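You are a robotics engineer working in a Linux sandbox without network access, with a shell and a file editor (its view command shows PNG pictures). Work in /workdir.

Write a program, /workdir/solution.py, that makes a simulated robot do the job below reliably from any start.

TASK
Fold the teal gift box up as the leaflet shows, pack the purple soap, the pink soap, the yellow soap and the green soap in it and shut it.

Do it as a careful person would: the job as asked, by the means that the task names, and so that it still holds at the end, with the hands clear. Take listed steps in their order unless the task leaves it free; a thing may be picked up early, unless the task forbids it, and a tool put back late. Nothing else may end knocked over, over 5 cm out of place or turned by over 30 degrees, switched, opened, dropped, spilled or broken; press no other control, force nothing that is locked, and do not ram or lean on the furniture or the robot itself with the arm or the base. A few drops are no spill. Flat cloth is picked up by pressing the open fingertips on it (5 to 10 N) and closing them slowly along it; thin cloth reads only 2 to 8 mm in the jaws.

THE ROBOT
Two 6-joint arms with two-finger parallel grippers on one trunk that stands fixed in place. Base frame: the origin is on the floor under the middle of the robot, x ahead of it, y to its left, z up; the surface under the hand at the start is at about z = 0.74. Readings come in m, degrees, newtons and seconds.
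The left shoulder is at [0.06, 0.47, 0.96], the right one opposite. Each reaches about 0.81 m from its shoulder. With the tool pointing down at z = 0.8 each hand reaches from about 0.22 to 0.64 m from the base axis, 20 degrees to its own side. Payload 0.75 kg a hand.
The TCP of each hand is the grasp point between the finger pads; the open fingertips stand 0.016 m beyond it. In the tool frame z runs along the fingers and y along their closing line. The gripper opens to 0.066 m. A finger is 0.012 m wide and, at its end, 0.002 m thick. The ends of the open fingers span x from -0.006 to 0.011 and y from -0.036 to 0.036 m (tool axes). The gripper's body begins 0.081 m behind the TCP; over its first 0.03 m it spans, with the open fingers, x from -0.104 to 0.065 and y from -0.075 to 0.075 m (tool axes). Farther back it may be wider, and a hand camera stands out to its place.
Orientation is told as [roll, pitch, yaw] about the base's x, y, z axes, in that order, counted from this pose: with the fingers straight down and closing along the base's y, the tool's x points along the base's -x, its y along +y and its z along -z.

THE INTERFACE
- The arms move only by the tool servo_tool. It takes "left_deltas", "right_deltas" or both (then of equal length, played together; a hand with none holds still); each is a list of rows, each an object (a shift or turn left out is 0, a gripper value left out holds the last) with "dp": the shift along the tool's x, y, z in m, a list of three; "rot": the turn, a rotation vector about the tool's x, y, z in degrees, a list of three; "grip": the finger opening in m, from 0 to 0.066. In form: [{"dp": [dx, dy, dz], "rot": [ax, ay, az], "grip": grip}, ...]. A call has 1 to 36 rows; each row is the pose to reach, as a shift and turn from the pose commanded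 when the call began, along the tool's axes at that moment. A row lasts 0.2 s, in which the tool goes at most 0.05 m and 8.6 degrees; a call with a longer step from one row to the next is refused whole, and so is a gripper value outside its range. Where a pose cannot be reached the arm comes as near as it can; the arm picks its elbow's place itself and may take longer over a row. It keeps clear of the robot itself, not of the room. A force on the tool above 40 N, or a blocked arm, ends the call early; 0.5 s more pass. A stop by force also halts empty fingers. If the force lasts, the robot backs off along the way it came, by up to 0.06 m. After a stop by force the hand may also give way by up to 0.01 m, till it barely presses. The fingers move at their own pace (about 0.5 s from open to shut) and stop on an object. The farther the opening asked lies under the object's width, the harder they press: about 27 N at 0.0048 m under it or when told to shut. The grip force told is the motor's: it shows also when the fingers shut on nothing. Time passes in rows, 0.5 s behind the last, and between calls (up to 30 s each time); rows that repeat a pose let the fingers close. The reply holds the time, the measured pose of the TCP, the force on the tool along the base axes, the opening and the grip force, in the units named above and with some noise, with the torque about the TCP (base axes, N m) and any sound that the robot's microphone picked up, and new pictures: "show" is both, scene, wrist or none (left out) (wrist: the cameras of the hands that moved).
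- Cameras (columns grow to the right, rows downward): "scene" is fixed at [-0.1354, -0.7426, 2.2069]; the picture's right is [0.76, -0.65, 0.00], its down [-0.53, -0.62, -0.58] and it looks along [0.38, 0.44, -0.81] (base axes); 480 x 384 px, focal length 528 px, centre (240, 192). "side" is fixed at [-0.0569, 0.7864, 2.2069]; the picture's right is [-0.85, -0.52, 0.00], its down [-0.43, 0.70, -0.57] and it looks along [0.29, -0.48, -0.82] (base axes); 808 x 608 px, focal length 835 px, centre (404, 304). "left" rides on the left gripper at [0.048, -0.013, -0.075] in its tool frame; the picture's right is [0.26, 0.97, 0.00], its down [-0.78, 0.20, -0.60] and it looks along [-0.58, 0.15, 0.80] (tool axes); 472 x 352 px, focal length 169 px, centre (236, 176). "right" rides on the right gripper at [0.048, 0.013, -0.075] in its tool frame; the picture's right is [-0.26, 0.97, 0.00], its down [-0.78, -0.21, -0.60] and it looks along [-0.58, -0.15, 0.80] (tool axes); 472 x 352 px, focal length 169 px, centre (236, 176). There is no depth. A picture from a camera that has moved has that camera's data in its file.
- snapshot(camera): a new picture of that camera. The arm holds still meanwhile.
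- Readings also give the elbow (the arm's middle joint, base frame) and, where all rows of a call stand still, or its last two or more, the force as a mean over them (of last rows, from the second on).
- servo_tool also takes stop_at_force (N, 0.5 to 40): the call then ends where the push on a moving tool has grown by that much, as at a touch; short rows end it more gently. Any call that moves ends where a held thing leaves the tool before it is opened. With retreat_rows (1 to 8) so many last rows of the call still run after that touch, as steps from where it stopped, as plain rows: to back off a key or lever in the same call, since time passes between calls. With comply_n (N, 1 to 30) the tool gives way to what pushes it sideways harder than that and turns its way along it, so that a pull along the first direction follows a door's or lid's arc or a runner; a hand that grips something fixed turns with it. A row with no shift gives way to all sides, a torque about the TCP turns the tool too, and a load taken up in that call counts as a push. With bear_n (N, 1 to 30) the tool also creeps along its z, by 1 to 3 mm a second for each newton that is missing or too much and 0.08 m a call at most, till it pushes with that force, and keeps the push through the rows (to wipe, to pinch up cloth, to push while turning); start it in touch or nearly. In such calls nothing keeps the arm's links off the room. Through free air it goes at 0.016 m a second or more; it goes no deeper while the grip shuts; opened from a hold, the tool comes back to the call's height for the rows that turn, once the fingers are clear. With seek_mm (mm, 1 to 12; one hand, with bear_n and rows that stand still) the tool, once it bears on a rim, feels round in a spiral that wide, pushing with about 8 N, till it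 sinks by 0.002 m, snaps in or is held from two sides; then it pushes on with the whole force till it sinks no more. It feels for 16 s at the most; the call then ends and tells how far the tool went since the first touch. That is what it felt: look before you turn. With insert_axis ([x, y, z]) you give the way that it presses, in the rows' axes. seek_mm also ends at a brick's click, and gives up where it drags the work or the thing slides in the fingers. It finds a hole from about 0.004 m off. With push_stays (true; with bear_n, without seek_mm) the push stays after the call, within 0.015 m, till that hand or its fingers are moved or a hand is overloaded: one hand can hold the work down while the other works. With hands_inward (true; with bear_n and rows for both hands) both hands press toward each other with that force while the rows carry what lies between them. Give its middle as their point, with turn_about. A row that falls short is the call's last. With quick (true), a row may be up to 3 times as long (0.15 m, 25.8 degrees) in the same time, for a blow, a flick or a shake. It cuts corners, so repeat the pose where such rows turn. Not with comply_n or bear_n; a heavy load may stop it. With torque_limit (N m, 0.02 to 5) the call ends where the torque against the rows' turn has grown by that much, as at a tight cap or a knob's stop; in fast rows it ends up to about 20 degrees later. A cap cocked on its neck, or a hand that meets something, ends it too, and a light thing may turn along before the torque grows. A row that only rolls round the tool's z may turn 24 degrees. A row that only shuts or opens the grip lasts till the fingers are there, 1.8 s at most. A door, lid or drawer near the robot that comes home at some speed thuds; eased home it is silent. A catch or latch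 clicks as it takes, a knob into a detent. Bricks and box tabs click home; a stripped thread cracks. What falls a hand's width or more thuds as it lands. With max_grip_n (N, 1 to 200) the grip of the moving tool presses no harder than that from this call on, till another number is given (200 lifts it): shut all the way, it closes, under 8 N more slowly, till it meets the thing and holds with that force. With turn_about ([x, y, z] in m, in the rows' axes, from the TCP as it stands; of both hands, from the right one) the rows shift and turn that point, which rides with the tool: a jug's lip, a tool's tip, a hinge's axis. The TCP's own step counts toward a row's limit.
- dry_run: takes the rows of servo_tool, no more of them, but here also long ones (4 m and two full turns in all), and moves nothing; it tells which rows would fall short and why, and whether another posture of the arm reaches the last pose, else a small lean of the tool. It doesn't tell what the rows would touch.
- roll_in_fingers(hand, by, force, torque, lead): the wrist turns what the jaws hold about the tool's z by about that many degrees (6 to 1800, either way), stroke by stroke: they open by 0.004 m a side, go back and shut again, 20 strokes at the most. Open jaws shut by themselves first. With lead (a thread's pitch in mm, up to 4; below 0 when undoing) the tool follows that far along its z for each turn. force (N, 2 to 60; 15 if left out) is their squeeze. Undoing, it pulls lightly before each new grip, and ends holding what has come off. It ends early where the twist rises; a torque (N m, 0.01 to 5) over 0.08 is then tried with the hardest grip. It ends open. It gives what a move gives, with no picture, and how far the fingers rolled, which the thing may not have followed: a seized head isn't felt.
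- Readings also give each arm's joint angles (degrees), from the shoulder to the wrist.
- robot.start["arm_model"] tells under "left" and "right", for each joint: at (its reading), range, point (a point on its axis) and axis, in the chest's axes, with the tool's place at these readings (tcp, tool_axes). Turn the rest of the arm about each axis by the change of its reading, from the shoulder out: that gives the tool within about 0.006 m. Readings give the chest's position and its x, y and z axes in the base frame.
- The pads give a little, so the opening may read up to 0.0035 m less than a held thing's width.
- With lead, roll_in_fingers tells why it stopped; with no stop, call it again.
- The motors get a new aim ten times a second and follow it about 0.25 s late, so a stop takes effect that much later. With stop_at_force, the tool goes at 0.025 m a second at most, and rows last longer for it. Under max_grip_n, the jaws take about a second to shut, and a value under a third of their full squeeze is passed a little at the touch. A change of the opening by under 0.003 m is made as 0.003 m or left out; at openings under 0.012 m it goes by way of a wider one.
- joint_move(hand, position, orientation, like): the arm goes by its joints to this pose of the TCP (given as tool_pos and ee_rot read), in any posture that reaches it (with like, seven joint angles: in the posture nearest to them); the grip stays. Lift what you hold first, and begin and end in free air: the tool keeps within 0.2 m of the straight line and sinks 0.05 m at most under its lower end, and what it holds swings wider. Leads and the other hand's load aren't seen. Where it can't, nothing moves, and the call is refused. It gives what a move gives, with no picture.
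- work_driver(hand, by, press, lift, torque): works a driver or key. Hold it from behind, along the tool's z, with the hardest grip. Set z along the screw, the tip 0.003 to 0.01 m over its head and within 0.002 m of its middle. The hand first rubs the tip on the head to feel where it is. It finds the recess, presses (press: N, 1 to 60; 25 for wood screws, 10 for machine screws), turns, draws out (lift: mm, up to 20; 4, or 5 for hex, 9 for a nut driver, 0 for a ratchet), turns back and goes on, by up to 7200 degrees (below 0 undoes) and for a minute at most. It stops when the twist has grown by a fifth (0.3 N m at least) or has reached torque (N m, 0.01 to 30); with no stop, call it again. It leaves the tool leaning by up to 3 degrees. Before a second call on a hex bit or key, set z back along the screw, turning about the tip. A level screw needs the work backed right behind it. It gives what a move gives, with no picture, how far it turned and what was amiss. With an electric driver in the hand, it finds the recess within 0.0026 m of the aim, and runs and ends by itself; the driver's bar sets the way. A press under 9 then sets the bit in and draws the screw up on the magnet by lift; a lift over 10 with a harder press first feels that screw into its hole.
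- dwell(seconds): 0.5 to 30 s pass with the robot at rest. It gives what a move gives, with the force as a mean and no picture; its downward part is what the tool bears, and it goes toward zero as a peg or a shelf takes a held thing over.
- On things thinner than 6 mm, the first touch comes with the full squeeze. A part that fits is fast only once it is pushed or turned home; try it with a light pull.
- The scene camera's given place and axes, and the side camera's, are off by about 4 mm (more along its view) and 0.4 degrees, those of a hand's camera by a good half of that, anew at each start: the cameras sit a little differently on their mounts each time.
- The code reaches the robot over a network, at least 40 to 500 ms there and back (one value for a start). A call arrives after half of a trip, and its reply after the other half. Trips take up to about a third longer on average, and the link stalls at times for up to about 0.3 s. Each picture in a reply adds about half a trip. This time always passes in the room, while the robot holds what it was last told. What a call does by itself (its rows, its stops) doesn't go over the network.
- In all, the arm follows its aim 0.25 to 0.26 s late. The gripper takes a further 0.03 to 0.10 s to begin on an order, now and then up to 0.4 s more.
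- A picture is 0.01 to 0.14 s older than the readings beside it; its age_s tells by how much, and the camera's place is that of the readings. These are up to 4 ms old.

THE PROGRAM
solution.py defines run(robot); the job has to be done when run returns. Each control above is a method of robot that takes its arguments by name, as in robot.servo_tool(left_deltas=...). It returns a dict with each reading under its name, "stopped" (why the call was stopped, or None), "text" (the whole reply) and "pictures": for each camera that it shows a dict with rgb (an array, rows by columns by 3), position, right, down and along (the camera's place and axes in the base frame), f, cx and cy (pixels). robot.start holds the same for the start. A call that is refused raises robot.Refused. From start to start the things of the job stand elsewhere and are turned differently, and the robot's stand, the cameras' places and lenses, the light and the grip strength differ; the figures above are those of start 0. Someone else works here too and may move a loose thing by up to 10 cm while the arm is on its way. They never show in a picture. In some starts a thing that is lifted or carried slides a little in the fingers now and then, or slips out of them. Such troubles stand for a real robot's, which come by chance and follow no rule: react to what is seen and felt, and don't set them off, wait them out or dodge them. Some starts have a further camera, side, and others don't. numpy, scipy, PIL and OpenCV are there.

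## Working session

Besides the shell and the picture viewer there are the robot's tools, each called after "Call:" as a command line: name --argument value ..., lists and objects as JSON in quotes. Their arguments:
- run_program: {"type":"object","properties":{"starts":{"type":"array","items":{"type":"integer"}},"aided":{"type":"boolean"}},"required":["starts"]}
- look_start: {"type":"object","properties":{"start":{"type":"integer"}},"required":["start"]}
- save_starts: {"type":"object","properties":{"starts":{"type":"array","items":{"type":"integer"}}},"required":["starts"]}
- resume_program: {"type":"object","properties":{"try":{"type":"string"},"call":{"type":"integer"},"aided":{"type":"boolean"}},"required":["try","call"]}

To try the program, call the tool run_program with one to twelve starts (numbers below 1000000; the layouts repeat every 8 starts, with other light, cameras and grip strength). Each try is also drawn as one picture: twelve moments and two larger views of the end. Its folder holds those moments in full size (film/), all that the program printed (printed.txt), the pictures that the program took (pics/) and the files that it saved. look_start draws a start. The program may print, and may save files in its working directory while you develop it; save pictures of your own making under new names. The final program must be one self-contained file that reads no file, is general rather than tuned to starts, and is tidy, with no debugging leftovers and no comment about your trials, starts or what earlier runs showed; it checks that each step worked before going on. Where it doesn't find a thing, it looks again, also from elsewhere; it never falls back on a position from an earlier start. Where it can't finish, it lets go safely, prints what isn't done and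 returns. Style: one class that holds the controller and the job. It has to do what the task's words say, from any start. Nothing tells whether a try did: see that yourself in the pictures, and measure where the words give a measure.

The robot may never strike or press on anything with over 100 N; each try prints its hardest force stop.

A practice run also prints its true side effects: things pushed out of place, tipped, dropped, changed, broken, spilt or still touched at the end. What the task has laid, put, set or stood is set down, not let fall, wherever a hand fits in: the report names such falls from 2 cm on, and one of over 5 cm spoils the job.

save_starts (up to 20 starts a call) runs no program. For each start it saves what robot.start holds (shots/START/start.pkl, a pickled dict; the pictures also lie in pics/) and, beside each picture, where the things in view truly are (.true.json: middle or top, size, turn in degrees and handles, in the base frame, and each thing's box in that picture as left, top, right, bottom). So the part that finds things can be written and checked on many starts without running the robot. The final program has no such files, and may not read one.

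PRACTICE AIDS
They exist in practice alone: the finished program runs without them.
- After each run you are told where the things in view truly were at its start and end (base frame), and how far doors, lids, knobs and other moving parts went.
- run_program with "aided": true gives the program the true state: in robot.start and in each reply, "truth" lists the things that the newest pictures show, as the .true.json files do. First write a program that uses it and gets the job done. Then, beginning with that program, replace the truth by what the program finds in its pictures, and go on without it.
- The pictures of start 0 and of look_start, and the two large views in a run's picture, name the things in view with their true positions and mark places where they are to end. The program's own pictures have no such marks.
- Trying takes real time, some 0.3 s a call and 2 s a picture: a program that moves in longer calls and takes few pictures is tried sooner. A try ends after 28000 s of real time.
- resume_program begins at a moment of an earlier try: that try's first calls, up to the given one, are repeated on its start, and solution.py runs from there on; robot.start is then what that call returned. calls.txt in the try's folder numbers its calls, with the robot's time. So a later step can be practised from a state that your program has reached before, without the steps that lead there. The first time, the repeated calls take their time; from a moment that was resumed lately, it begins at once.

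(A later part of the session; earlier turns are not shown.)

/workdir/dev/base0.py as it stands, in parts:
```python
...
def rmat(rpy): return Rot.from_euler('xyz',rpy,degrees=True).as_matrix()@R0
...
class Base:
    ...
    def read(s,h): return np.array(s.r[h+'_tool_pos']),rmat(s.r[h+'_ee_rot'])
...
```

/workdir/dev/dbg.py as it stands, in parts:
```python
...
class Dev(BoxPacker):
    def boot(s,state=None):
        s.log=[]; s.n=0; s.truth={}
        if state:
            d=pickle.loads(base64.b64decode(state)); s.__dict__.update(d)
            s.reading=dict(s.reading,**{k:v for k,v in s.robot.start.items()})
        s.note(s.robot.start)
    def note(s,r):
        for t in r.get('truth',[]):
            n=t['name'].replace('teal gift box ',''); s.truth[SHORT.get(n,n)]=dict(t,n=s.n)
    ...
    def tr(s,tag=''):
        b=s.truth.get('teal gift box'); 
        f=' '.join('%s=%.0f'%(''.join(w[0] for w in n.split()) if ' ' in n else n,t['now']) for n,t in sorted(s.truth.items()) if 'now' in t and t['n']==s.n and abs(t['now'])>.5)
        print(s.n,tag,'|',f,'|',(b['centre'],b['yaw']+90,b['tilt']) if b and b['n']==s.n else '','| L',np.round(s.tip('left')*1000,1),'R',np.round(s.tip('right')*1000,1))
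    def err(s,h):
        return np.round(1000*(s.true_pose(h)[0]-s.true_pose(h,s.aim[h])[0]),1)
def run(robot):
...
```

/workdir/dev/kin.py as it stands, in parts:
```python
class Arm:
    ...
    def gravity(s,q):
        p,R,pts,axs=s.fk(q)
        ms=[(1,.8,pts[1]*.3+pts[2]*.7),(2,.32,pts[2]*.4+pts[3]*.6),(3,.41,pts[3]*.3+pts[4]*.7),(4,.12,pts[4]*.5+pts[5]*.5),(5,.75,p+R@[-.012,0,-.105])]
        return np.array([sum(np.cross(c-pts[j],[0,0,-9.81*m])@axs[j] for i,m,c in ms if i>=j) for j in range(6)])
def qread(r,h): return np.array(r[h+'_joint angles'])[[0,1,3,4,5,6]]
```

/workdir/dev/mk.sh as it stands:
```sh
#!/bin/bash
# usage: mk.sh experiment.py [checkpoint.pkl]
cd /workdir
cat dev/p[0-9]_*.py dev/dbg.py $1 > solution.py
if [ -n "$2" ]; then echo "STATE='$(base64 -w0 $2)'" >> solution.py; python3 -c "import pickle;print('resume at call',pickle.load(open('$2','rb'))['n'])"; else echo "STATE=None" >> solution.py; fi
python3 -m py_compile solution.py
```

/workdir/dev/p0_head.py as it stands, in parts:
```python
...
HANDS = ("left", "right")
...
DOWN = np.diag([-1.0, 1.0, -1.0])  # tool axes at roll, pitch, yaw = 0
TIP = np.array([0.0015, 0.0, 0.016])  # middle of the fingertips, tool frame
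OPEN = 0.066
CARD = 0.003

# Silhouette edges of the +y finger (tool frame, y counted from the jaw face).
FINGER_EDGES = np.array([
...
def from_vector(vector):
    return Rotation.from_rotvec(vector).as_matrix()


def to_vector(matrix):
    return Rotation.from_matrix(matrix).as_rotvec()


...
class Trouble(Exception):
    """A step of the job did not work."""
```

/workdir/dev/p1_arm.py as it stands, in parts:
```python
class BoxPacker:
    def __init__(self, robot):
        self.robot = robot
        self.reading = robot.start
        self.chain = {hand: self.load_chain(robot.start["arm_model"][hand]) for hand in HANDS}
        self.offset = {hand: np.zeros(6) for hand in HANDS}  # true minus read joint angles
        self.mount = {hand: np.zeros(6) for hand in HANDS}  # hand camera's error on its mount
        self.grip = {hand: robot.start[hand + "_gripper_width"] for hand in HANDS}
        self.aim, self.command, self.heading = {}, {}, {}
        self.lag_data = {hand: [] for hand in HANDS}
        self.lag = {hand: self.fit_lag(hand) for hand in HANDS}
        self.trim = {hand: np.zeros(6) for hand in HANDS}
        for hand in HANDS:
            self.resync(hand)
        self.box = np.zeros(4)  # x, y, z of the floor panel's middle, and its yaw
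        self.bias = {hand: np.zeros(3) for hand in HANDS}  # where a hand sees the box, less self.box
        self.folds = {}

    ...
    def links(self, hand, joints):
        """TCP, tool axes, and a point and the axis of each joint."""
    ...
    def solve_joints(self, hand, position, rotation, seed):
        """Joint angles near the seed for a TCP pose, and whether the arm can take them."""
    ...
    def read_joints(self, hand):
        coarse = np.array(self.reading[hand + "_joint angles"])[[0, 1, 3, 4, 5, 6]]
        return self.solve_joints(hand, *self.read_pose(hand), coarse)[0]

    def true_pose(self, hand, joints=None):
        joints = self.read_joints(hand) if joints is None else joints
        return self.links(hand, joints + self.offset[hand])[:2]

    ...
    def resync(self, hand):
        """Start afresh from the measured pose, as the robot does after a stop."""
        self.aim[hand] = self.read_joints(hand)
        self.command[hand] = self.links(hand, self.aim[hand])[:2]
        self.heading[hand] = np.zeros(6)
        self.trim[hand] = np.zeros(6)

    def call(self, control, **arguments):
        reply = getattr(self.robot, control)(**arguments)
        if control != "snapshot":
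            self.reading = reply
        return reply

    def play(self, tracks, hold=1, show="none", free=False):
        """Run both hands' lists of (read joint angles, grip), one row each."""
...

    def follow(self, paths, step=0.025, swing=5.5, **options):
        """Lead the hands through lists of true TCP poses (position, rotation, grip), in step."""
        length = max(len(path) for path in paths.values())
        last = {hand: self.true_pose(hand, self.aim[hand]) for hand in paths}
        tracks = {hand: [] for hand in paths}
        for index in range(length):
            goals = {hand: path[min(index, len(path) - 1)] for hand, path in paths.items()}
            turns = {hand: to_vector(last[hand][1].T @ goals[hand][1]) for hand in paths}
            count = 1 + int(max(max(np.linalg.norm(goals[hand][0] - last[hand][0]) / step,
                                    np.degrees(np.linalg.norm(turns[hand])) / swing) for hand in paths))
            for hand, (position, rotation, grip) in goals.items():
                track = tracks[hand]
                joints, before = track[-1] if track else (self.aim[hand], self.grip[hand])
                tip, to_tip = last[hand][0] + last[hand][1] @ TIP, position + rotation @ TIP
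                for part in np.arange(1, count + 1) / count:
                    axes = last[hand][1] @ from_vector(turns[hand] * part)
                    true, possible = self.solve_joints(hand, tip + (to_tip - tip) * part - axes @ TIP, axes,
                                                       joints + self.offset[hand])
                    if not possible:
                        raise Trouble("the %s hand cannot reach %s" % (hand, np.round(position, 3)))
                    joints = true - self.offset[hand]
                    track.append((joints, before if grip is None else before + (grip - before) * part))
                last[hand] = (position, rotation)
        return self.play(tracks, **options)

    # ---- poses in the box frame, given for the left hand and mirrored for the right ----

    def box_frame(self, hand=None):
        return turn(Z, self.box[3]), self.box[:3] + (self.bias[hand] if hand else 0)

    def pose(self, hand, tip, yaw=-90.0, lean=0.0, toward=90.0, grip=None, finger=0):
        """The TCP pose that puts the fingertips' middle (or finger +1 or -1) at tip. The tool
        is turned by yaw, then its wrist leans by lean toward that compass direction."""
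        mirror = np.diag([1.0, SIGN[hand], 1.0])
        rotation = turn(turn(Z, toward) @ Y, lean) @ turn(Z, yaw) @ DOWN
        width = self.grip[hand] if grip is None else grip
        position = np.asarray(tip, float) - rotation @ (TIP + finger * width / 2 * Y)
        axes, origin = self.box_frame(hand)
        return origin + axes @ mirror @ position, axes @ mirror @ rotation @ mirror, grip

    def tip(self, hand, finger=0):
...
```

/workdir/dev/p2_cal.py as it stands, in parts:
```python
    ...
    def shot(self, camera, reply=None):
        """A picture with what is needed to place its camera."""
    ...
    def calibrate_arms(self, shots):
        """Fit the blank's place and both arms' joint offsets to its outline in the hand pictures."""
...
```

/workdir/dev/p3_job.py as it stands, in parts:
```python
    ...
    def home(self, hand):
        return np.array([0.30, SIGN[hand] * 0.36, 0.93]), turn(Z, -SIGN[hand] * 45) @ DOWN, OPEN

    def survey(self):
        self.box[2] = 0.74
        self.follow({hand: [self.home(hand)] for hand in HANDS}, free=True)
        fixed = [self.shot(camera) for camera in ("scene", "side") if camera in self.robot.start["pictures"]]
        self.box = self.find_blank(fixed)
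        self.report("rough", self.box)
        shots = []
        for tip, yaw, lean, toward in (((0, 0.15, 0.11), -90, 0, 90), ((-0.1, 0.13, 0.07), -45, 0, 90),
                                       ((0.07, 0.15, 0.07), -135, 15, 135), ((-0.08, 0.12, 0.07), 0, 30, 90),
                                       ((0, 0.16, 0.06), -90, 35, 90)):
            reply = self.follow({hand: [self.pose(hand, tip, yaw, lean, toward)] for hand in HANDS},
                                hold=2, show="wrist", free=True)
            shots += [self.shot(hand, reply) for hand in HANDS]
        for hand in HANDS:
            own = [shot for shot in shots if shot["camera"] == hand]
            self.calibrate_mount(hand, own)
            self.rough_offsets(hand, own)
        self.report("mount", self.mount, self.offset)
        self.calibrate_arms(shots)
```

Call:
resume_program --try "004_start5" --call 8 --aided true

```text
start 5: the program ran to its end; ended at 154 s after 26 calls; force stops 0; side effects: gift is still touched; picture: runs/005_start5/film.png
truly, at the start (base frame, m): teal gift box middle [0.403, 0.03, 0.741], turned -87.0 degrees; purple soap middle [0.4, 0.305, 0.749], turned -98.0 degrees; teal gift box inside top [0.404, 0.03, 0.743], turned -87.0 degrees; pink soap middle [0.583, 0.272, 0.749], turned -66.0 degrees; yellow soap middle [0.308, -0.215, 0.749], turned -73.0 degrees; green soap middle [0.587, -0.198, 0.749], turned -85.0 degrees; teal gift box right front ear middle [0.329, -0.106, 0.741], turned to 0.0 degrees (shut 90.0, open 0.0); teal gift box right side middle [0.41, -0.102, 0.741], turned to 0.0 degrees (shut 90.0, open 0.0); teal gift box left side middle [0.395, 0.162, 0.741], turned to 0.0 degrees (shut 90.0, open 0.0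); teal gift box left front ear middle [0.314, 0.157, 0.741], turned to 0.0 degrees (shut 90.0, open 0.0); teal gift box front wall middle [0.323, 0.025, 0.741], turned to -0.0 degrees (shut 90.0, open 0.0); teal gift box wall top middle [0.299, 0.024, 0.741], turned to -0.0 degrees (shut 90.0, open 0.0); teal gift box left back ear middle [0.474, 0.166, 0.741], turned to 0.0 degrees (shut 90.0, open 0.0); teal gift box right back ear middle [0.489, -0.097, 0.741], turned to 0.0 degrees (shut 90.0, open 0.0); teal gift box inner wall middle [0.276, 0.023, 0.741], turned to -0.0 degrees (shut 90.0, open 0.0); teal gift box back wall middle [0.482, 0.034, 0.741], turned to -0.0 degrees (shut 90.0, open 0.0)
truly, at the end (base frame, m): teal gift box middle [0.406, 0.035, 0.741], turned -87.0 degrees; purple soap middle [0.4, 0.305, 0.749], turned -98.0 degrees; teal gift box inside top [0.407, 0.035, 0.743], turned -87.0 degrees; pink soap middle [0.583, 0.272, 0.749], turned -66.0 degrees; yellow soap middle [0.308, -0.215, 0.749], turned -73.0 degrees; green soap middle [0.587, -0.198, 0.749], turned -85.0 degrees; teal gift box left side middle [0.398, 0.167, 0.741], turned to -0.0 degrees (shut 90.0, open 0.0); teal gift box left front ear middle [0.317, 0.162, 0.742], turned to 0.0 degrees (shut 90.0, open 0.0); teal gift box right side middle [0.413, -0.097, 0.742], turned to 0.0 degrees (shut 90.0, open 0.0); teal gift box front wall middle [0.326, 0.03, 0.741], turned to 0.0 degrees (shut 90.0, open 0.0); teal gift box back wall middle [0.485, 0.039, 0.741], turned to 0.0 degrees (shut 90.0, open 0.0); teal gift box left back ear middle [0.477, 0.171, 0.742], turned to 0.0 degrees (shut 90.0, open 0.0); teal gift box wall top middle [0.302, 0.029, 0.742], turned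 to -0.0 degrees (shut 90.0, open 0.0); teal gift box right back ear middle [0.492, -0.093, 0.742], turned to 0.0 degrees (shut 90.0, open 0.0); teal gift box right front ear middle [0.332, -0.102, 0.742], turned to -0.0 degrees (shut 90.0, open 0.0); teal gift box inner wall middle [0.279, 0.027, 0.742], turned to -0.0 degrees (shut 90.0, open 0.0)
truly, parts that move: teal gift box right front ear turns from 90 (shut) to 0 (open) degrees: 0 at the start, 0 to 0 on the way, -0 at the end; teal gift box right side turns from 90 (shut) to 0 (open) degrees: 0 at the start, 0 to 0 on the way, 0 at the end; teal gift box left side turns from 90 (shut) to 0 (open) degrees: 0 at the start, 0 to 0 on the way, -0 at the end; teal gift box left front ear turns from 90 (shut) to 0 (open) degrees: 0 at the start, 0 to 0 on the way, 0 at the end; teal gift box front wall turns from 90 (shut) to 0 (open) degrees: -0 at the start, -0 to -0 on the way, 0 at the end; teal gift box wall top turns from 90 (shut) to 0 (open) degrees: -0 at the start, -0 to -0 on the way, -0 at the end; teal gift box left back ear turns from 90 (shut) to 0 (open) degrees: 0 at the start, 0 to 0 on the way, 0 at the end; teal gift box right back ear turns from 90 (shut) to 0 (open) degrees: 0 at the start, 0 to 0 on the way, 0 at the end
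10 down |  | ([0.404, 0.032, 0.741], 3.0, 0) | L [ -0.2 154.4  11.1] R [ 1.9 39.4  4.3]
11 in |  | ([0.404, 0.032, 0.741], 3.0, 0) | L [  2.9 144.2  11.4] R [ 2.3 38.9  4.3]
[0.0028 0.155  0.0006] [-6.8, 6.5, 7.1] [-9.4, -11.2, 11.9]
12 10 |  | ([0.404, 0.032, 0.741], 3.0, 0) | L [ -1.1 139.4  17.1] R [ 2.3 38.8  4.3]
[-0.0011  0.1501  0.0064] [7.6, -3.8, -9.8]
13 20 |  | ([0.404, 0.032, 0.741], 3.0, 0) | L [ -1.  139.2  22.8] R [ 2.4 38.6  4.3]
[-0.001   0.1499  0.0122] [5.3, -2.7, -10.0]
14 30 |  | ([0.404, 0.032, 0.741], 3.0, 0) | L [ -1.2 135.   30.1] R [ 2.6 38.4  4.3]
[-0.0012  0.1458  0.0194] [-0.8, 0.7, -8.2]
15 45 |  | ([0.404, 0.033, 0.741], 3.0, 0) | L [ -0.5 129.5  37.9] R [ 2.7 38.   4.2]
[-0.0006  0.1402  0.0273] [0.0, 1.1, -8.1]
16 60 |  | ([0.405, 0.033, 0.741], 3.0, 0) | L [ -0.9 120.9  43.8] R [ 2.8 37.9  4.2]
[-0.0009  0.1317  0.0332] [0.0, 0.2, -7.8]
17 off |  | ([0.405, 0.033, 0.741], 3.0, 0) | L [ -0.2 156.7  31.1] R [ 2.9 37.7  4.3]
18 5s |  | ([0.405, 0.033, 0.741], 3.0, 0) | L [ -1.2 157.1  30.4] R [ 3.1 37.5  4.6]
19 75 |  | ([0.405, 0.033, 0.741], 3.0, 0) | L [ -1.2 110.3  41.5] R [ 3.1 37.4  4.6]
20    off |  | ([0.405, 0.033, 0.741], 3.0, 0) | L [ -0.7 148.7  22.2] R [ 3.2 37.3  4.6]
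21 90 |  | ([0.405, 0.034, 0.741], 3.0, 0) | L [ -0.9 101.4  44.2] R [ 3.3 37.3  4.6]
22    off |  | ([0.405, 0.034, 0.741], 3.0, 0) | L [ -0.9 148.7  23.2] R [ 3.3 37.2  4.6]
23 105 |  | ([0.405, 0.034, 0.741], 3.0, 0) | L [-0.2 92.5 43.3] R [ 3.4 37.1  4.6]
24    off |  | ([0.405, 0.034, 0.741], 3.0, 0) | L [ -1.4 148.8  22.7] R [ 3.4 37.1  4.6]
25 120 |  | ([0.405, 0.034, 0.741], 3.0, 0) | L [ 1.8 84.2 39.9] R [ 3.5 37.   4.6]
26    off |  | ([0.405, 0.034, 0.741], 3.0, 0) | L [ -0.9 148.6  22.9] R [ 3.5 36.9  4.6]
27 135 |  | ([0.405, 0.034, 0.741], 3.0, 0) | L [-0.6 78.9 34.6] R [ 3.6 36.6  4.4]
28    off |  | ([0.405, 0.034, 0.741], 3.0, 0) | L [ -0.8 148.5  23.1] R [ 3.7 36.6  4.4]
29 150 |  | ([0.405, 0.034, 0.741], 3.0, 0) | L [ 0.2 72.5 28.3] R [ 3.7 36.5  4.4]
30    off |  | ([0.405, 0.034, 0.741], 3.0, 0) | L [ -1.2 148.7  23. ] R [ 3.7 36.5  4.5]
31 20s |  | ([0.405, 0.034, 0.741], 3.0, 0) | L [ -1.8 149.   25.2] R [ 3.9 36.3  4.5]
32 50s |  | ([0.406, 0.035, 0.741], 3.0, 0) | L [ -1.1 149.1  27.3] R [ 4.  36.2  4.5]
```

```bash
cd /workdir; cat > dev/stiff3.py <<'E'
import sys
for f in('base0','model','kin'): exec(open(f'/workdir/dev/{f}.py').read())
log=pickle.load(open('runs/003_start5/log.pkl','rb'))
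np.set_printoptions(precision=3)
for h in HANDS:
    A=Arm(log[0]['r']['arm_model'][h]); D=[]
    for e in log:
        r=e['r']
        if h+'_joint angles' not in r or e['tag'] not in('cal','touch','home') or r['stopped']: continue
        p,R=np.array(r[h+'_tool_pos']),rmat(r[h+'_ee_rot']); q=qread(r,h); 
        if np.linalg.norm(p-e['cmd'][h][0])>.025 or (D and np.allclose(e['cmd'][h][0],D[-1][-1])): continue
        q,_=A.ik(p,R,q); qc,_=A.ik(*e['cmd'][h],q)
        J=A.jac(q)[2]
        D.append((q-qc,J,A.gravity(q),np.r_[r.get(h+'_mean force',r[h+'_contact_force']),r[h+'_moment']],e['cmd'][h][0]))
    for name,w in (('force only',None),('w=.03',.03),('w=.1',.1),('w=.3',.3),('w=1',1),('w=3',3),('exact',1e4)):
        M=[];y=[]
        for d,J,g,F,_ in D:
            P=np.linalg.pinv(J[:3].T) if w is None else np.linalg.solve(J@J.T+np.diag([0,0,0,1,1,1])/w**2*.1,J)[:3]
            M.append(np.hstack([P*d,-P*g,P]));y.append(F[:3])
        M=np.vstack(M);y=np.concatenate(y); c=np.linalg.solve(M.T@M+1e-2*np.eye(18),M.T@y)
        print(h,name,'k Nm/deg',c[:6],'g',c[7:9],'c',c[12:],'rms',np.std(y-M@c).round(2))
E
python3 dev/stiff3.py
```

```text
left force only k Nm/deg [ 3.21   1.794  6.28   3.84   3.341 -0.133] g [0.36  0.091] c [-0.909  1.764 -0.414  2.549 -0.421  1.855] rms 2.4
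left w=.03 k Nm/deg [3.155 1.788 6.268 3.81  3.364 4.565] g [0.367 0.112] c [-1.001  1.838 -0.362  2.599 -0.406  8.48 ] rms 2.4
left w=.1 k Nm/deg [2.865 1.747 6.11  3.878 3.495 4.914] g [0.424 0.287] c [-1.831  2.574  0.     2.646 -0.088 10.652] rms 2.35
left w=.3 k Nm/deg [2.378 2.101 4.401 3.649 2.623 4.093] g [0.431 0.17 ] c [-2.601  3.029  0.235  4.025  0.685  2.459] rms 2.25
left w=1 k Nm/deg [ 0.433  2.23   2.697 -0.318  0.831  0.265] g [ 0.522 -0.433] c [-1.67   2.945 -1.57   2.28  -0.049  1.632] rms 2.1
left w=3 k Nm/deg [ 0.212  2.222  2.394 -0.306  0.862  0.211] g [ 0.484 -0.426] c [-0.186  2.797 -1.399  0.246  0.187  0.174] rms 2.08
left exact k Nm/deg [ 0.178  2.229  2.303 -0.238  0.884  0.221] g [ 0.474 -0.422] c [-0.115  2.751 -1.334  0.179  0.217  0.103] rms 2.08
right force only k Nm/deg [-0.618  3.645  6.695  3.652  4.829  0.157] g [ 0.437 -0.774] c [-0.793 -0.932 -3.283  1.71  -1.265  0.472] rms 2.45
right w=.03 k Nm/deg [-0.615  3.633  6.676  3.579  4.846  9.293] g [ 0.444 -0.753] c [-0.897 -0.837 -3.236  1.762 -1.236  9.935] rms 2.43
right w=.1 k Nm/deg [-0.777  3.532  6.367  3.138  4.852 13.569] g [ 0.536 -0.455] c [-1.965  0.577 -2.785  1.437 -0.33  14.912] rms 2.34
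right w=.3 k Nm/deg [-0.478  3.539  4.557  3.05   4.855  2.889] g [ 0.63  -0.414] c [-1.387  1.364 -2.333  0.445 -0.155  2.534] rms 2.22
right w=1 k Nm/deg [-0.713  3.59   1.657 -2.398  2.24  -0.827] g [1.082 0.277] c [ 0.724  4.26   0.087 -3.131 -0.751 -0.425] rms 2.29
right w=3 k Nm/deg [-0.161  3.474  1.184 -1.308  2.275 -0.771] g [1.096 0.656] c [ 0.679  4.367  1.35  -2.228 -0.66  -0.729] rms 2.44
right exact k Nm/deg [-0.099  3.449  1.104 -1.146  2.29  -0.715] g [1.099 0.698] c [ 0.442  4.399  1.499 -1.797 -0.637 -0.518] rms 2.48
```

```bash
cd /workdir; cat > dev/e4.py <<'E'
def main(s):
    P=s.pose; h='left'
    for yaw,lean in((-90,0),(0,40)):
        s.follow({h:[P(h,(0,.2,.05),yaw,lean,grip=0),P(h,(0,.2,.01),yaw,lean,grip=0),P(h,(0,.2,-.008),yaw,lean,grip=0)]},hold=4)
        q0=s.aim[h].copy()
        for j,d in enumerate((.4,.4,.4,1,.8,1)):
            out=[]
            for k in(1,-1):
                s.trim[h]=-k*d*np.eye(6)[j]
                s.play({h:[(q0,0.)]},hold=5)
                q=s.read_joints(h); qc=s.solve_joints(h,*s.command[h],q)[0]
                out.append((q-qc,np.r_[s.reading[h+'_mean force'],s.reading[h+'_moment']],q))
            at,tool,pts,ax=s.links(h,q); J=np.vstack([np.cross(ax,at-pts).T,ax.T])
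            dW=out[0][1]-out[1][1]
            print(j,'d',np.round(out[0][0]-out[1][0],2),'dW',np.round(dW,2),'JtW',np.round(J.T@dW,2))
        s.trim[h]=np.zeros(6)
        s.follow({h:[P(h,(0,.2,.05),yaw,lean,grip=0)]})
E
dev/mk.sh dev/e4.py runs/004_start5/ck_cal.pkl
```

```text
resume at call 8
```

Call:
resume_program --try "004_start5" --call 8

```text
start 5: the program ran to its end; ended at 92 s after 28 calls; force stops 0; side effects: none; picture: runs/006_start5/film.png
truly, at the start (base frame, m): teal gift box middle [0.403, 0.03, 0.741], turned -87.0 degrees; purple soap middle [0.4, 0.305, 0.749], turned -98.0 degrees; teal gift box inside top [0.404, 0.03, 0.743], turned -87.0 degrees; pink soap middle [0.583, 0.272, 0.749], turned -66.0 degrees; yellow soap middle [0.308, -0.215, 0.749], turned -73.0 degrees; green soap middle [0.587, -0.198, 0.749], turned -85.0 degrees; teal gift box right front ear middle [0.329, -0.106, 0.741], turned to 0.0 degrees (shut 90.0, open 0.0); teal gift box right side middle [0.41, -0.102, 0.741], turned to 0.0 degrees (shut 90.0, open 0.0); teal gift box left side middle [0.395, 0.162, 0.741], turned to 0.0 degrees (shut 90.0, open 0.0); teal gift box left front ear middle [0.314, 0.157, 0.741], turned to 0.0 degrees (shut 90.0, open 0.0); teal gift box front wall middle [0.323, 0.025, 0.741], turned to -0.0 degrees (shut 90.0, open 0.0); teal gift box wall top middle [0.299, 0.024, 0.741], turned to -0.0 degrees (shut 90.0, open 0.0); teal gift box left back ear middle [0.474, 0.166, 0.741], turned to 0.0 degrees (shut 90.0, open 0.0); teal gift box right back ear middle [0.489, -0.097, 0.741], turned to 0.0 degrees (shut 90.0, open 0.0); teal gift box inner wall middle [0.276, 0.023, 0.741], turned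 to -0.0 degrees (shut 90.0, open 0.0); teal gift box back wall middle [0.482, 0.034, 0.741], turned to -0.0 degrees (shut 90.0, open 0.0)
truly, at the end (base frame, m): teal gift box middle [0.403, 0.03, 0.741], turned -87.0 degrees; purple soap middle [0.4, 0.305, 0.749], turned -98.0 degrees; teal gift box inside top [0.404, 0.03, 0.743], turned -87.0 degrees; pink soap middle [0.583, 0.272, 0.749], turned -66.0 degrees; yellow soap middle [0.308, -0.215, 0.749], turned -73.0 degrees; green soap middle [0.587, -0.198, 0.749], turned -85.0 degrees; teal gift box right side middle [0.41, -0.102, 0.741], turned to 0.0 degrees (shut 90.0, open 0.0); teal gift box right front ear middle [0.329, -0.106, 0.741], turned to 0.0 degrees (shut 90.0, open 0.0); teal gift box left side middle [0.395, 0.162, 0.741], turned to 0.0 degrees (shut 90.0, open 0.0); teal gift box right back ear middle [0.489, -0.097, 0.741], turned to 0.0 degrees (shut 90.0, open 0.0); teal gift box left front ear middle [0.314, 0.157, 0.741], turned to 0.0 degrees (shut 90.0, open 0.0); teal gift box left back ear middle [0.474, 0.166, 0.741], turned to 0.0 degrees (shut 90.0, open 0.0); teal gift box front wall middle [0.323, 0.025, 0.741], turned to -0.0 degrees (shut 90.0, open 0.0); teal gift box right lid wing middle [0.566, -0.083, 0.741], turned to 0.0 degrees (shut 90.0, open 0.0); teal gift box back wall middle [0.482, 0.034, 0.741], turned to -0.0 degrees (shut 90.0, open 0.0); teal gift box wall top middle [0.299, 0.024, 0.741], turned to -0.0 degrees (shut 90.0, open 0.0)
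truly, parts that move: teal gift box right front ear turns from 90 (shut) to 0 (open) degrees: 0 at the start, 0 to 0 on the way, 0 at the end; teal gift box right side turns from 90 (shut) to 0 (open) degrees: 0 at the start, 0 to 0 on the way, 0 at the end; teal gift box left side turns from 90 (shut) to 0 (open) degrees: 0 at the start, 0 to 0 on the way, 0 at the end; teal gift box left front ear turns from 90 (shut) to 0 (open) degrees: 0 at the start, 0 to 0 on the way, 0 at the end; teal gift box front wall turns from 90 (shut) to 0 (open) degrees: -0 at the start, -0 to -0 on the way, -0 at the end; teal gift box wall top turns from 90 (shut) to 0 (open) degrees: -0 at the start, -0 to -0 on the way, -0 at the end; teal gift box left back ear turns from 90 (shut) to 0 (open) degrees: 0 at the start, 0 to 0 on the way, 0 at the end; teal gift box right back ear turns from 90 (shut) to 0 (open) degrees: 0 at the start, 0 to 0 on the way, 0 at the end
0 d [-0.8  0.  -0.  -0.   0.   0. ] dW [ 7.56 -3.02  1.05  0.53  0.43 -0.03] JtW [-0.79 -1.37 -2.91 -0.4  -0.92 -0.02]
1 d [ 0.06 -0.78 -0.01 -0.21 -0.03  0.22] dW [-0.81  0.49  8.02  0.05  0.31  0.12] JtW [-0.09 -2.78 -0.88  0.2   0.48  0.12]
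2 d [ 0.01 -0.19 -0.44 -0.04 -0.53  0.04] dW [ 8.37 -5.77 -0.04  0.01 -0.04 -0.04] JtW [-0.07 -2.08 -4.34 -0.07 -2.06 -0.04]
3 d [-0.48  0.01 -0.04 -0.61  0.08 -0.42] dW [ 1.82  0.63  0.05  0.11 -0.24 -0.24] JtW [-0.4  -0.37 -0.61 -0.54 -0.35 -0.24]
4 d [-0.03 -0.01 -0.01  0.09 -1.5  -0.09] dW [ 4.83 -3.42 -7.17 -0.11 -0.44 -0.23] JtW [ 0.2   1.28 -1.54 -0.29 -1.61 -0.23]
5 d [ 0.    0.    0.02  0.01 -0.03 -1.01] dW [-0.02 -0.03  1.06 -0.04 -0.05 -0.1 ] JtW [ 0.11 -0.49 -0.27 -0.07 -0.06 -0.1 ]
0 d [-0.8  0.  -0.  -0.   0.   0. ] dW [-1.86  1.86  0.97 -0.09 -0.02  0.15] JtW [-0.34  0.06  0.78 -0.07  0.09  0.1 ]
1 d [-0.06 -0.84  0.15 -0.12  0.1   0.25] dW [-7.23  1.51  9.1   0.39 -0.27  0.48] JtW [ 0.69 -2.12  1.44 -0.1   0.96  0.17]
2 d [-0.02  0.01 -0.7   0.31  0.02 -0.53] dW [10.01 -3.13 -1.77  0.2  -0.09 -0.23] JtW [-1.04 -1.51 -4.17  0.79 -1.05 -0.24]
3 d [-0.07  0.03  0.27 -0.99  0.02 -0.52] dW [-1.03  3.43  1.94  0.15  0.04 -0.43] JtW [-0.47 -0.25  0.6  -0.63 -0.04 -0.3 ]
4 d [-0.43  0.35 -0.12  0.32 -0.64 -0.45] dW [ 2.52 -2.14 -4.86  0.61 -0.4   0.17] JtW [-0.04  1.05 -0.66 -0.02 -1.25 -0.16]
5 d [ 0.11 -0.12  0.12  0.07 -0.3  -1.04] dW [ 1.47  1.15 -0.5   0.1  -0.12 -0.31] JtW [-0.41 -0.11 -0.45 -0.27 -0.37 -0.32]
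```

```bash
cd /workdir
python3 - <<'E'
import re
p='/workdir/dev/p1_arm.py'; s=open(p).read()
a=s.index('    def follow('); b=s.index('    # ---- poses in the box frame')
s=s[:a]+'''    def give(self, hand, joints, force):
        """By how much the joints give when the fingertips push with this force."""
        at, tool, points, axes = self.links(hand, joints)
        return np.cross(axes, at + tool @ TIP - points) @ force / STIFFNESS

    def follow(self, paths, step=0.025, swing=5.5, **options):
        """Lead the hands in step through lists of goals (true TCP position, rotation, grip, push)."""
        length = max(len(path) for path in paths.values())
        last = {hand: self.goal[hand] for hand in paths}
        tracks = {hand: [] for hand in paths}
        for index in range(length):
            goals = {hand: path[min(index, len(path) - 1)] for hand, path in paths.items()}
            tips = {hand: (last[hand][0] + last[hand][1] @ TIP, goals[hand][0] + goals[hand][1] @ TIP) for hand in paths}
            turns = {hand: to_vector(last[hand][1].T @ goals[hand][1]) for hand in paths}
            count = 1 + int(max(max(np.linalg.norm(tips[hand][1] - tips[hand][0]) / step,
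                                    np.degrees(np.linalg.norm(turns[hand])) / swing,
                                    np.linalg.norm(goals[hand][3] - last[hand][3]) / 2.1) for hand in paths))
            for hand, (position, rotation, grip, push) in goals.items():
                _, from_rotation, from_grip, from_push, joints = last[hand]
                grip = from_grip if grip is None else grip
                for part in np.arange(1, count + 1) / count:
                    axes = from_rotation @ from_vector(turns[hand] * part)
                    tip = tips[hand][0] + (tips[hand][1] - tips[hand][0]) * part
                    joints, possible = self.solve_joints(hand, tip - axes @ TIP, axes, joints)
                    if not possible:
                        raise Trouble("the %s hand cannot reach %s" % (hand, np.round(position, 3)))
                    give = self.give(hand, joints, from_push + (push - from_push) * part)
                    tracks[hand].append((joints - self.offset[hand] + give, from_grip + (grip - from_grip) * part))
                last[hand] = (position, rotation, grip, push, joints)
        self.goal.update(last)
        return self.play(tracks, **options)

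    def rebase(self, hand):
        """Take the joints' present aim as the goal to go on from."""
        joints = self.aim[hand] + self.offset[hand]
        self.goal[hand] = (*self.links(hand, joints)[:2], self.grip[hand], np.zeros(3), joints)

'''+s[b:]
s=s.replace("self.aim, self.command, self.heading = {}, {}, {}","self.aim, self.command, self.heading, self.goal = {}, {}, {}, {}")
s=s.replace("        self.trim[hand] = np.zeros(6)\n\n    def call","        self.trim[hand] = np.zeros(6)\n        self.rebase(hand)\n\n    def call")
s=s.replace("grip=None, finger=0):\n        \"\"\"The TCP","grip=None, finger=0, push=(0, 0, 0)):\n        \"\"\"The TCP")
s=s.replace("axes @ mirror @ rotation @ mirror, grip\n","axes @ mirror @ rotation @ mirror, grip, axes @ mirror @ push\n")
open(p,'w').write(s)
p='/workdir/dev/p0_head.py'; s=open(p).read()
s=s.replace("CARD = 0.003\n","CARD = 0.003\nSTIFFNESS = np.array([0.75, 4.8, 5.0, 0.5, 0.9, 0.2])  # of the joints, N m per degree\n")
open(p,'w').write(s)
p='/workdir/dev/p3_job.py'; s=open(p).read()
s=s.replace("@ DOWN, OPEN","@ DOWN, OPEN, np.zeros(3)").replace("        self.calibrate_arms(shots)\n","        self.calibrate_arms(shots)\n        for hand in HANDS:\n            self.rebase(hand)\n")
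open(p,'w').write(s)
p='/workdir/dev/dbg.py'; s=open(p).read()
s=s.replace("        s.note(s.robot.start)\n","            if 'goal' not in d:\n                s.goal={}; [s.rebase(h) for h in HANDS]\n        s.note(s.robot.start)\n")
s=s.replace("s.true_pose(h,s.aim[h])[0]","s.goal[h][0]")
open(p,'w').write(s)
E
cat > dev/e3.py <<'E'
def main(s):
    P=s.pose
    s.follow({'right':[P('right',(0,.04,.03),-90,10)],'left':[P('left',(0,.16,.02),0,45,grip=.03,finger=1)]},free=True)
    s.follow({'right':[P('right',(0,.04,.004),-90,10),P('right',(0,.04,.004),-90,10,push=(0,0,-8))],'left':[P('left',(0,.158,.003),0,45,finger=1),P('left',(0,.158,0.0),0,45,finger=1)]}); s.tr('down')
    def at(a,r,f=0): 
        d=np.array([0,np.cos(np.radians(a)),np.sin(np.radians(a))])
        return P('left',np.array([0,.1114,0])+r*d,0,45,finger=1,push=-f*d)
    s.follow({'left':[at(0,.0414),at(0,.0414,3)]},step=.003,show='wrist'); s.tr('in'); print(s.tip('left',1),s.reading['left_contact_force'],s.reading['right_contact_force'])
    for a in(10,20,30,45,60):
        s.follow({'left':[at(a-5,.0414,3),at(a,.0414,3)]},step=.003); s.tr(a); print(s.tip('left',1),s.reading['left_contact_force'])
    s.follow({'left':[at(60,.05),at(20,.06)]},step=.005,show='wrist'); s.tr('off')
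    s.call('dwell',seconds=5); s.tr('5s')
    for a in(75,90,105,120,135,150):
        s.follow({'left':[at(15,.05),at(15,.033)]+[at(b,.033) for b in range(30,a+1,15)]},step=.008); s.tr(a)
        s.follow({'left':[at(b,.036) for b in range(a-15,14,-15)]+[at(15,.05)]},step=.012); s.tr('   off')
    s.call('dwell',seconds=20); s.tr('20s')
    s.call('dwell',seconds=30); s.tr('50s')
    s.shot('left');s.shot('side')
E
dev/mk.sh dev/e3.py runs/004_start5/ck_cal.pkl
```

```text
resume at call 8
```

Call:
resume_program --try "004_start5" --call 8 --aided true

```text
start 5: the program ran to its end; ended at 154 s after 26 calls; force stops 0; side effects: gift is still touched; picture: runs/007_start5/film.png
truly, at the start (base frame, m): teal gift box middle [0.403, 0.03, 0.741], turned -87.0 degrees; purple soap middle [0.4, 0.305, 0.749], turned -98.0 degrees; teal gift box inside top [0.404, 0.03, 0.743], turned -87.0 degrees; pink soap middle [0.583, 0.272, 0.749], turned -66.0 degrees; yellow soap middle [0.308, -0.215, 0.749], turned -73.0 degrees; green soap middle [0.587, -0.198, 0.749], turned -85.0 degrees; teal gift box right front ear middle [0.329, -0.106, 0.741], turned to 0.0 degrees (shut 90.0, open 0.0); teal gift box right side middle [0.41, -0.102, 0.741], turned to 0.0 degrees (shut 90.0, open 0.0); teal gift box left side middle [0.395, 0.162, 0.741], turned to 0.0 degrees (shut 90.0, open 0.0); teal gift box left front ear middle [0.314, 0.157, 0.741], turned to 0.0 degrees (shut 90.0, open 0.0); teal gift box front wall middle [0.323, 0.025, 0.741], turned to -0.0 degrees (shut 90.0, open 0.0); teal gift box wall top middle [0.299, 0.024, 0.741], turned to -0.0 degrees (shut 90.0, open 0.0); teal gift box left back ear middle [0.474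, 0.166, 0.741], turned to 0.0 degrees (shut 90.0, open 0.0); teal gift box right back ear middle [0.489, -0.097, 0.741], turned to 0.0 degrees (shut 90.0, open 0.0); teal gift box inner wall middle [0.276, 0.023, 0.741], turned to -0.0 degrees (shut 90.0, open 0.0); teal gift box back wall middle [0.482, 0.034, 0.741], turned to -0.0 degrees (shut 90.0, open 0.0)
truly, at the end (base frame, m): teal gift box middle [0.402, 0.029, 0.741], turned -87.0 degrees; purple soap middle [0.4, 0.305, 0.749], turned -98.0 degrees; teal gift box inside top [0.404, 0.03, 0.743], turned -87.0 degrees; pink soap middle [0.583, 0.272, 0.749], turned -66.0 degrees; yellow soap middle [0.308, -0.215, 0.749], turned -73.0 degrees; green soap middle [0.587, -0.198, 0.749], turned -85.0 degrees; teal gift box left side middle [0.395, 0.161, 0.742], turned to 0.7 degrees (shut 90.0, open 0.0); teal gift box front wall middle [0.323, 0.025, 0.741], turned to 0.0 degrees (shut 90.0, open 0.0); teal gift box left front ear middle [0.313, 0.156, 0.742], turned to 0.0 degrees (shut 90.0, open 0.0); teal gift box right side middle [0.41, -0.102, 0.742], turned to 0.0 degrees (shut 90.0, open 0.0); teal gift box back wall middle [0.482, 0.034, 0.741], turned to 0.0 degrees (shut 90.0, open 0.0); teal gift box left back ear middle [0.474, 0.166, 0.742], turned to 0.0 degrees (shut 90.0, open 0.0); teal gift box wall top middle [0.299, 0.023, 0.742], turned to -0.0 degrees (shut 90.0, open 0.0); teal gift box right front ear middle [0.329, -0.107, 0.742], turned to 0.0 degrees (shut 90.0, open 0.0); teal gift box right back ear middle [0.489, -0.098, 0.742], turned to 0.0 degrees (shut 90.0, open 0.0); teal gift box inner wall middle [0.276, 0.022, 0.742], turned to -0.0 degrees (shut 90.0, open 0.0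)
truly, parts that move: teal gift box right front ear turns from 90 (shut) to 0 (open) degrees: 0 at the start, 0 to 0 on the way, 0 at the end; teal gift box right side turns from 90 (shut) to 0 (open) degrees: 0 at the start, 0 to 0 on the way, 0 at the end; teal gift box left side turns from 90 (shut) to 0 (open) degrees: 0 at the start, 0 to 4.5 on the way, 0.7 at the end; teal gift box left front ear turns from 90 (shut) to 0 (open) degrees: 0 at the start, 0 to 0 on the way, 0 at the end; teal gift box front wall turns from 90 (shut) to 0 (open) degrees: -0 at the start, -0 to -0 on the way, 0 at the end; teal gift box wall top turns from 90 (shut) to 0 (open) degrees: -0 at the start, -0 to -0 on the way, -0 at the end; teal gift box left back ear turns from 90 (shut) to 0 (open) degrees: 0 at the start, 0 to 0 on the way, 0 at the end; teal gift box right back ear turns from 90 (shut) to 0 (open) degrees: 0 at the start, 0 to 0 on the way, 0 at the end
10 down |  | ([0.403, 0.03, 0.741], 3.0, 0) | L [ -0.5 147.   11.2] R [ 0.5 40.7  3.4]
11 in |  | ([0.403, 0.03, 0.741], 3.0, 0) | L [  0.5 141.8  12.2] R [ 0.5 40.9  3.4]
[0.0004 0.1527 0.0011] [-0.2, 5.0, 1.7] [1.2, 0.5, 11.4]
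12 10 | ls=4 | ([0.403, 0.03, 0.741], 3.0, 0) | L [ -0.8 141.5  16.5] R [ 0.5 40.9  3.4]
[-0.0007  0.1523  0.0056] [9.8, -0.5, -11.7]
13 20 | ls=1 | ([0.403, 0.03, 0.741], 3.0, 0) | L [ -8.1 133.4  24.5] R [ 0.4 40.9  3.4]
[-0.008   0.1441  0.0138] [6.2, -2.4, -8.2]
14 30 | ls=1 | ([0.403, 0.03, 0.741], 3.0, 0) | L [ -7.1 131.   31.1] R [ 0.4 40.9  3.4]
[-0.007   0.1417  0.0204] [-0.5, 0.0, -8.3]
15 45 | ls=1 | ([0.402, 0.03, 0.741], 3.0, 0) | L [ -6.3 126.4  37.7] R [ 0.4 40.9  3.4]
[-0.0062  0.1371  0.0271] [0.0, 1.4, -7.9]
16 60 | ls=1 | ([0.402, 0.03, 0.741], 3.0, 0) | L [ -5.3 119.4  43.1] R [ 0.4 40.9  3.4]
[-0.0052  0.1302  0.0325] [0.5, 0.9, -7.8]
17 off | ls=1 | ([0.402, 0.03, 0.741], 3.0, 0) | L [ -0.9 156.8  30.8] R [ 0.4 40.9  3.4]
18 5s | ls=1 | ([0.402, 0.03, 0.741], 3.0, 0) | L [ -1.7 157.2  29.9] R [ 0.4 40.9  3.4]
19 75 | ls=1 | ([0.402, 0.03, 0.741], 3.0, 0) | L [ -0.7 110.5  42. ] R [ 0.4 40.9  3.4]
20    off | ls=1 | ([0.402, 0.03, 0.741], 3.0, 0) | L [ -1.  149.1  22.8] R [ 0.4 40.9  3.4]
21 90 | ls=1 | ([0.402, 0.03, 0.741], 3.0, 0) | L [ -0.8 101.4  44.2] R [ 0.4 40.9  3.4]
22    off | ls=1 | ([0.402, 0.03, 0.741], 3.0, 0) | L [ -1.1 149.   23.2] R [ 0.4 40.9  3.4]
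23 105 | ls=1 | ([0.402, 0.03, 0.741], 3.0, 0) | L [-0.8 92.4 42.8] R [ 0.4 40.9  3.4]
24    off | ls=1 | ([0.402, 0.03, 0.741], 3.0, 0) | L [ -2.1 149.5  22.4] R [ 0.4 40.9  3.4]
25 120 | ls=1 | ([0.402, 0.03, 0.741], 3.0, 0) | L [ 0.1 85.6 39.6] R [ 0.4 41.   3.4]
26    off | ls=1 | ([0.402, 0.03, 0.741], 3.0, 0) | L [ -1.4 148.5  22.4] R [ 0.4 41.   3.4]
27 135 | ls=1 | ([0.402, 0.03, 0.741], 3.0, 0) | L [-0.9 78.9 34.5] R [ 0.3 41.   3.4]
28    off | ls=1 | ([0.402, 0.03, 0.741], 3.0, 0) | L [ -0.4 148.6  23.3] R [ 0.3 41.   3.4]
29 150 | ls=1 | ([0.402, 0.03, 0.741], 3.0, 0) | L [-0.2 72.6 28. ] R [ 0.3 41.   3.4]
30    off | ls=1 | ([0.402, 0.03, 0.741], 3.0, 0) | L [ -1.3 148.4  23.4] R [ 0.3 41.   3.3]
31 20s | ls=1 | ([0.402, 0.029, 0.741], 3.0, 0) | L [ -1.5 148.8  25.8] R [ 0.3 41.   3.3]
32 50s | ls=1 | ([0.402, 0.029, 0.741], 3.0, 0) | L [ -0.9 149.   27.7] R [ 0.3 41.   3.3]
```

```bash
cd /workdir; cat > dev/e3.py <<'E'
def main(s):
    P=s.pose
    s.follow({'right':[P('right',(0,.04,.03),-90,10)],'left':[P('left',(0,.16,.02),0,45,grip=.03,finger=1)]},free=True)
    s.follow({'right':[P('right',(0,.04,.004),-90,10),P('right',(0,.04,.004),-90,10,push=(0,0,-14))],'left':[P('left',(0,.158,.003),0,45,finger=1),P('left',(0,.158,0.0),0,45,finger=1)]}); s.tr('down')
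    def at(a,r,f=0): 
        d=np.array([0,np.cos(np.radians(a)),np.sin(np.radians(a))])
        return P('left',np.array([0,.1114,0])+r*d,0,45,finger=1,push=-f*d)
    F=8
    s.follow({'left':[at(0,.0414),at(0,.0414,F)]},step=.003,show='wrist'); s.tr('in'); print(s.tip('left',1),s.reading['left_contact_force'],s.reading['right_contact_force'])
    for a in(5,10,20,30,45,60):
        s.follow({'left':[at(a-2,.0414,F),at(a,.0414,F)]},step=.003); s.tr(a); print(s.tip('left',1),s.reading['left_contact_force'])
    s.follow({'left':[at(60,.0414),at(60,.05),at(20,.06)]},step=.005,show='wrist'); s.tr('off')
    s.call('dwell',seconds=5); s.tr('5s')
    if s.truth['left side']['now']<15: return
    for a in(75,90,105,120,135,150):
        s.follow({'left':[at(8,.05),at(8,.033)]+[at(b,.033) for b in range(30,a+1,15)]},step=.008); s.tr(a)
        s.follow({'left':[at(b,.036) for b in range(a-15,14,-15)]+[at(8,.05)]},step=.012); s.tr('   off')
    s.call('dwell',seconds=20); s.tr('20s')
    s.call('dwell',seconds=30); s.tr('50s')
    s.shot('left');s.shot('side')
E
dev/mk.sh dev/e3.py runs/004_start5/ck_cal.pkl
```

```text
resume at call 8
```

Call:
resume_program --try "004_start5" --call 8 --aided true

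```text
start 5: the program ran to its end; ended at 60 s after 11 calls; force stops 0; side effects: gift is still touched; picture: runs/008_start5/film.png
truly, at the start (base frame, m): teal gift box middle [0.403, 0.03, 0.741], turned -87.0 degrees; purple soap middle [0.4, 0.305, 0.749], turned -98.0 degrees; teal gift box inside top [0.404, 0.03, 0.743], turned -87.0 degrees; pink soap middle [0.583, 0.272, 0.749], turned -66.0 degrees; yellow soap middle [0.308, -0.215, 0.749], turned -73.0 degrees; green soap middle [0.587, -0.198, 0.749], turned -85.0 degrees; teal gift box right front ear middle [0.329, -0.106, 0.741], turned to 0.0 degrees (shut 90.0, open 0.0); teal gift box right side middle [0.41, -0.102, 0.741], turned to 0.0 degrees (shut 90.0, open 0.0); teal gift box left side middle [0.395, 0.162, 0.741], turned to 0.0 degrees (shut 90.0, open 0.0); teal gift box left front ear middle [0.314, 0.157, 0.741], turned to 0.0 degrees (shut 90.0, open 0.0); teal gift box front wall middle [0.323, 0.025, 0.741], turned to -0.0 degrees (shut 90.0, open 0.0); teal gift box wall top middle [0.299, 0.024, 0.741], turned to -0.0 degrees (shut 90.0, open 0.0); teal gift box left back ear middle [0.474, 0.166, 0.741], turned to 0.0 degrees (shut 90.0, open 0.0); teal gift box right back ear middle [0.489, -0.097, 0.741], turned to 0.0 degrees (shut 90.0, open 0.0); teal gift box inner wall middle [0.276, 0.023, 0.741], turned to -0.0 degrees (shut 90.0, open 0.0); teal gift box back wall middle [0.482, 0.034, 0.741], turned to -0.0 degrees (shut 90.0, open 0.0)
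truly, at the end (base frame, m): teal gift box middle [0.403, 0.025, 0.741], turned -87.0 degrees; purple soap middle [0.4, 0.305, 0.749], turned -98.0 degrees; teal gift box inside top [0.405, 0.025, 0.743], turned -87.0 degrees; pink soap middle [0.583, 0.272, 0.749], turned -66.0 degrees; yellow soap middle [0.308, -0.215, 0.749], turned -73.0 degrees; green soap middle [0.587, -0.198, 0.749], turned -85.0 degrees; teal gift box left side middle [0.395, 0.157, 0.742], turned to 0.0 degrees (shut 90.0, open 0.0); teal gift box front wall middle [0.324, 0.021, 0.742], turned to 0.0 degrees (shut 90.0, open 0.0); teal gift box back wall middle [0.483, 0.03, 0.741], turned to 0.0 degrees (shut 90.0, open 0.0); teal gift box right side middle [0.411, -0.107, 0.742], turned to 0.0 degrees (shut 90.0, open 0.0); teal gift box left front ear middle [0.314, 0.152, 0.742], turned to 0.0 degrees (shut 90.0, open 0.0); teal gift box left back ear middle [0.474, 0.162, 0.742], turned to 0.0 degrees (shut 90.0, open 0.0); teal gift box wall top middle [0.3, 0.019, 0.742], turned to -0.0 degrees (shut 90.0, open 0.0); teal gift box right front ear middle [0.33, -0.111, 0.742], turned to 0.0 degrees (shut 90.0, open 0.0); teal gift box right back ear middle [0.49, -0.102, 0.742], turned to 0.0 degrees (shut 90.0, open 0.0); teal gift box inner wall middle [0.276, 0.018, 0.742], turned to -0.0 degrees (shut 90.0, open 0.0)
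truly, parts that move: teal gift box right front ear turns from 90 (shut) to 0 (open) degrees: 0 at the start, 0 to 0 on the way, 0 at the end; teal gift box right side turns from 90 (shut) to 0 (open) degrees: 0 at the start, 0 to 0 on the way, 0 at the end; teal gift box left side turns from 90 (shut) to 0 (open) degrees: 0 at the start, 0 to 12.4 on the way, 0 at the end; teal gift box left front ear turns from 90 (shut) to 0 (open) degrees: 0 at the start, 0 to 0 on the way, 0 at the end; teal gift box front wall turns from 90 (shut) to 0 (open) degrees: -0 at the start, -0 to -0 on the way, 0 at the end; teal gift box wall top turns from 90 (shut) to 0 (open) degrees: -0 at the start, -0 to -0 on the way, -0 at the end; teal gift box left back ear turns from 90 (shut) to 0 (open) degrees: 0 at the start, 0 to 0 on the way, 0 at the end; teal gift box right back ear turns from 90 (shut) to 0 (open) degrees: 0 at the start, 0 to 0 on the way, 0 at the end
10 down |  | ([0.403, 0.03, 0.741], 3.0, 0) | L [ -0.3 147.   11.3] R [ 0.1 40.5  3.2]
11 in |  | ([0.404, 0.025, 0.741], 3.0, 0) | L [ -3.  137.2  13. ] R [ 1.2 44.2  2.9]
[-0.0031  0.1482  0.0018] [1.4, 9.3, -5.2] [0.3, 0.3, 18.8]
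12 5 | ls=1 | ([0.404, 0.025, 0.741], 3.0, 0) | L [ -3.4 137.1  14.1] R [ 1.2 44.3  2.9]
[-0.0033  0.148   0.003 ] [7.1, 5.5, -10.6]
13 10 | ls=7 | ([0.403, 0.025, 0.741], 3.0, 0) | L [ -3.6 136.6  18.3] R [ 1.1 44.4  2.9]
[-0.0035  0.1475  0.0072] [11.7, 4.4, -11.7]
14 20 | ls=12 | ([0.403, 0.025, 0.741], 3.0, 0) | L [ -4.2 135.5  22.1] R [ 1.1 44.4  3. ]
[-0.0041  0.1464  0.0111] [10.4, 2.6, -11.6]
15 30 |  | ([0.403, 0.025, 0.741], 3.0, 0) | L [-20.7 120.4  29.2] R [ 1.  44.3  3. ]
[-0.0203  0.1312  0.0185] [-1.3, -0.5, -8.1]
16 45 |  | ([0.403, 0.025, 0.741], 3.0, 0) | L [-15.4 118.7  35.9] R [ 1.  44.3  3. ]
[-0.015   0.1295  0.0252] [0.0, 1.9, -8.4]
17 60 |  | ([0.403, 0.025, 0.741], 3.0, 0) | L [-12.5 115.2  40. ] R [ 1.  44.3  3. ]
[-0.0122  0.1261  0.0295] [3.2, -1.3, -7.7]
18 off |  | ([0.403, 0.025, 0.741], 3.0, 0) | L [ -0.6 156.2  31.1] R [ 1.  44.3  3. ]
19 5s |  | ([0.403, 0.025, 0.741], 3.0, 0) | L [ -1.5 156.7  30.3] R [ 1.  44.3  3. ]
```

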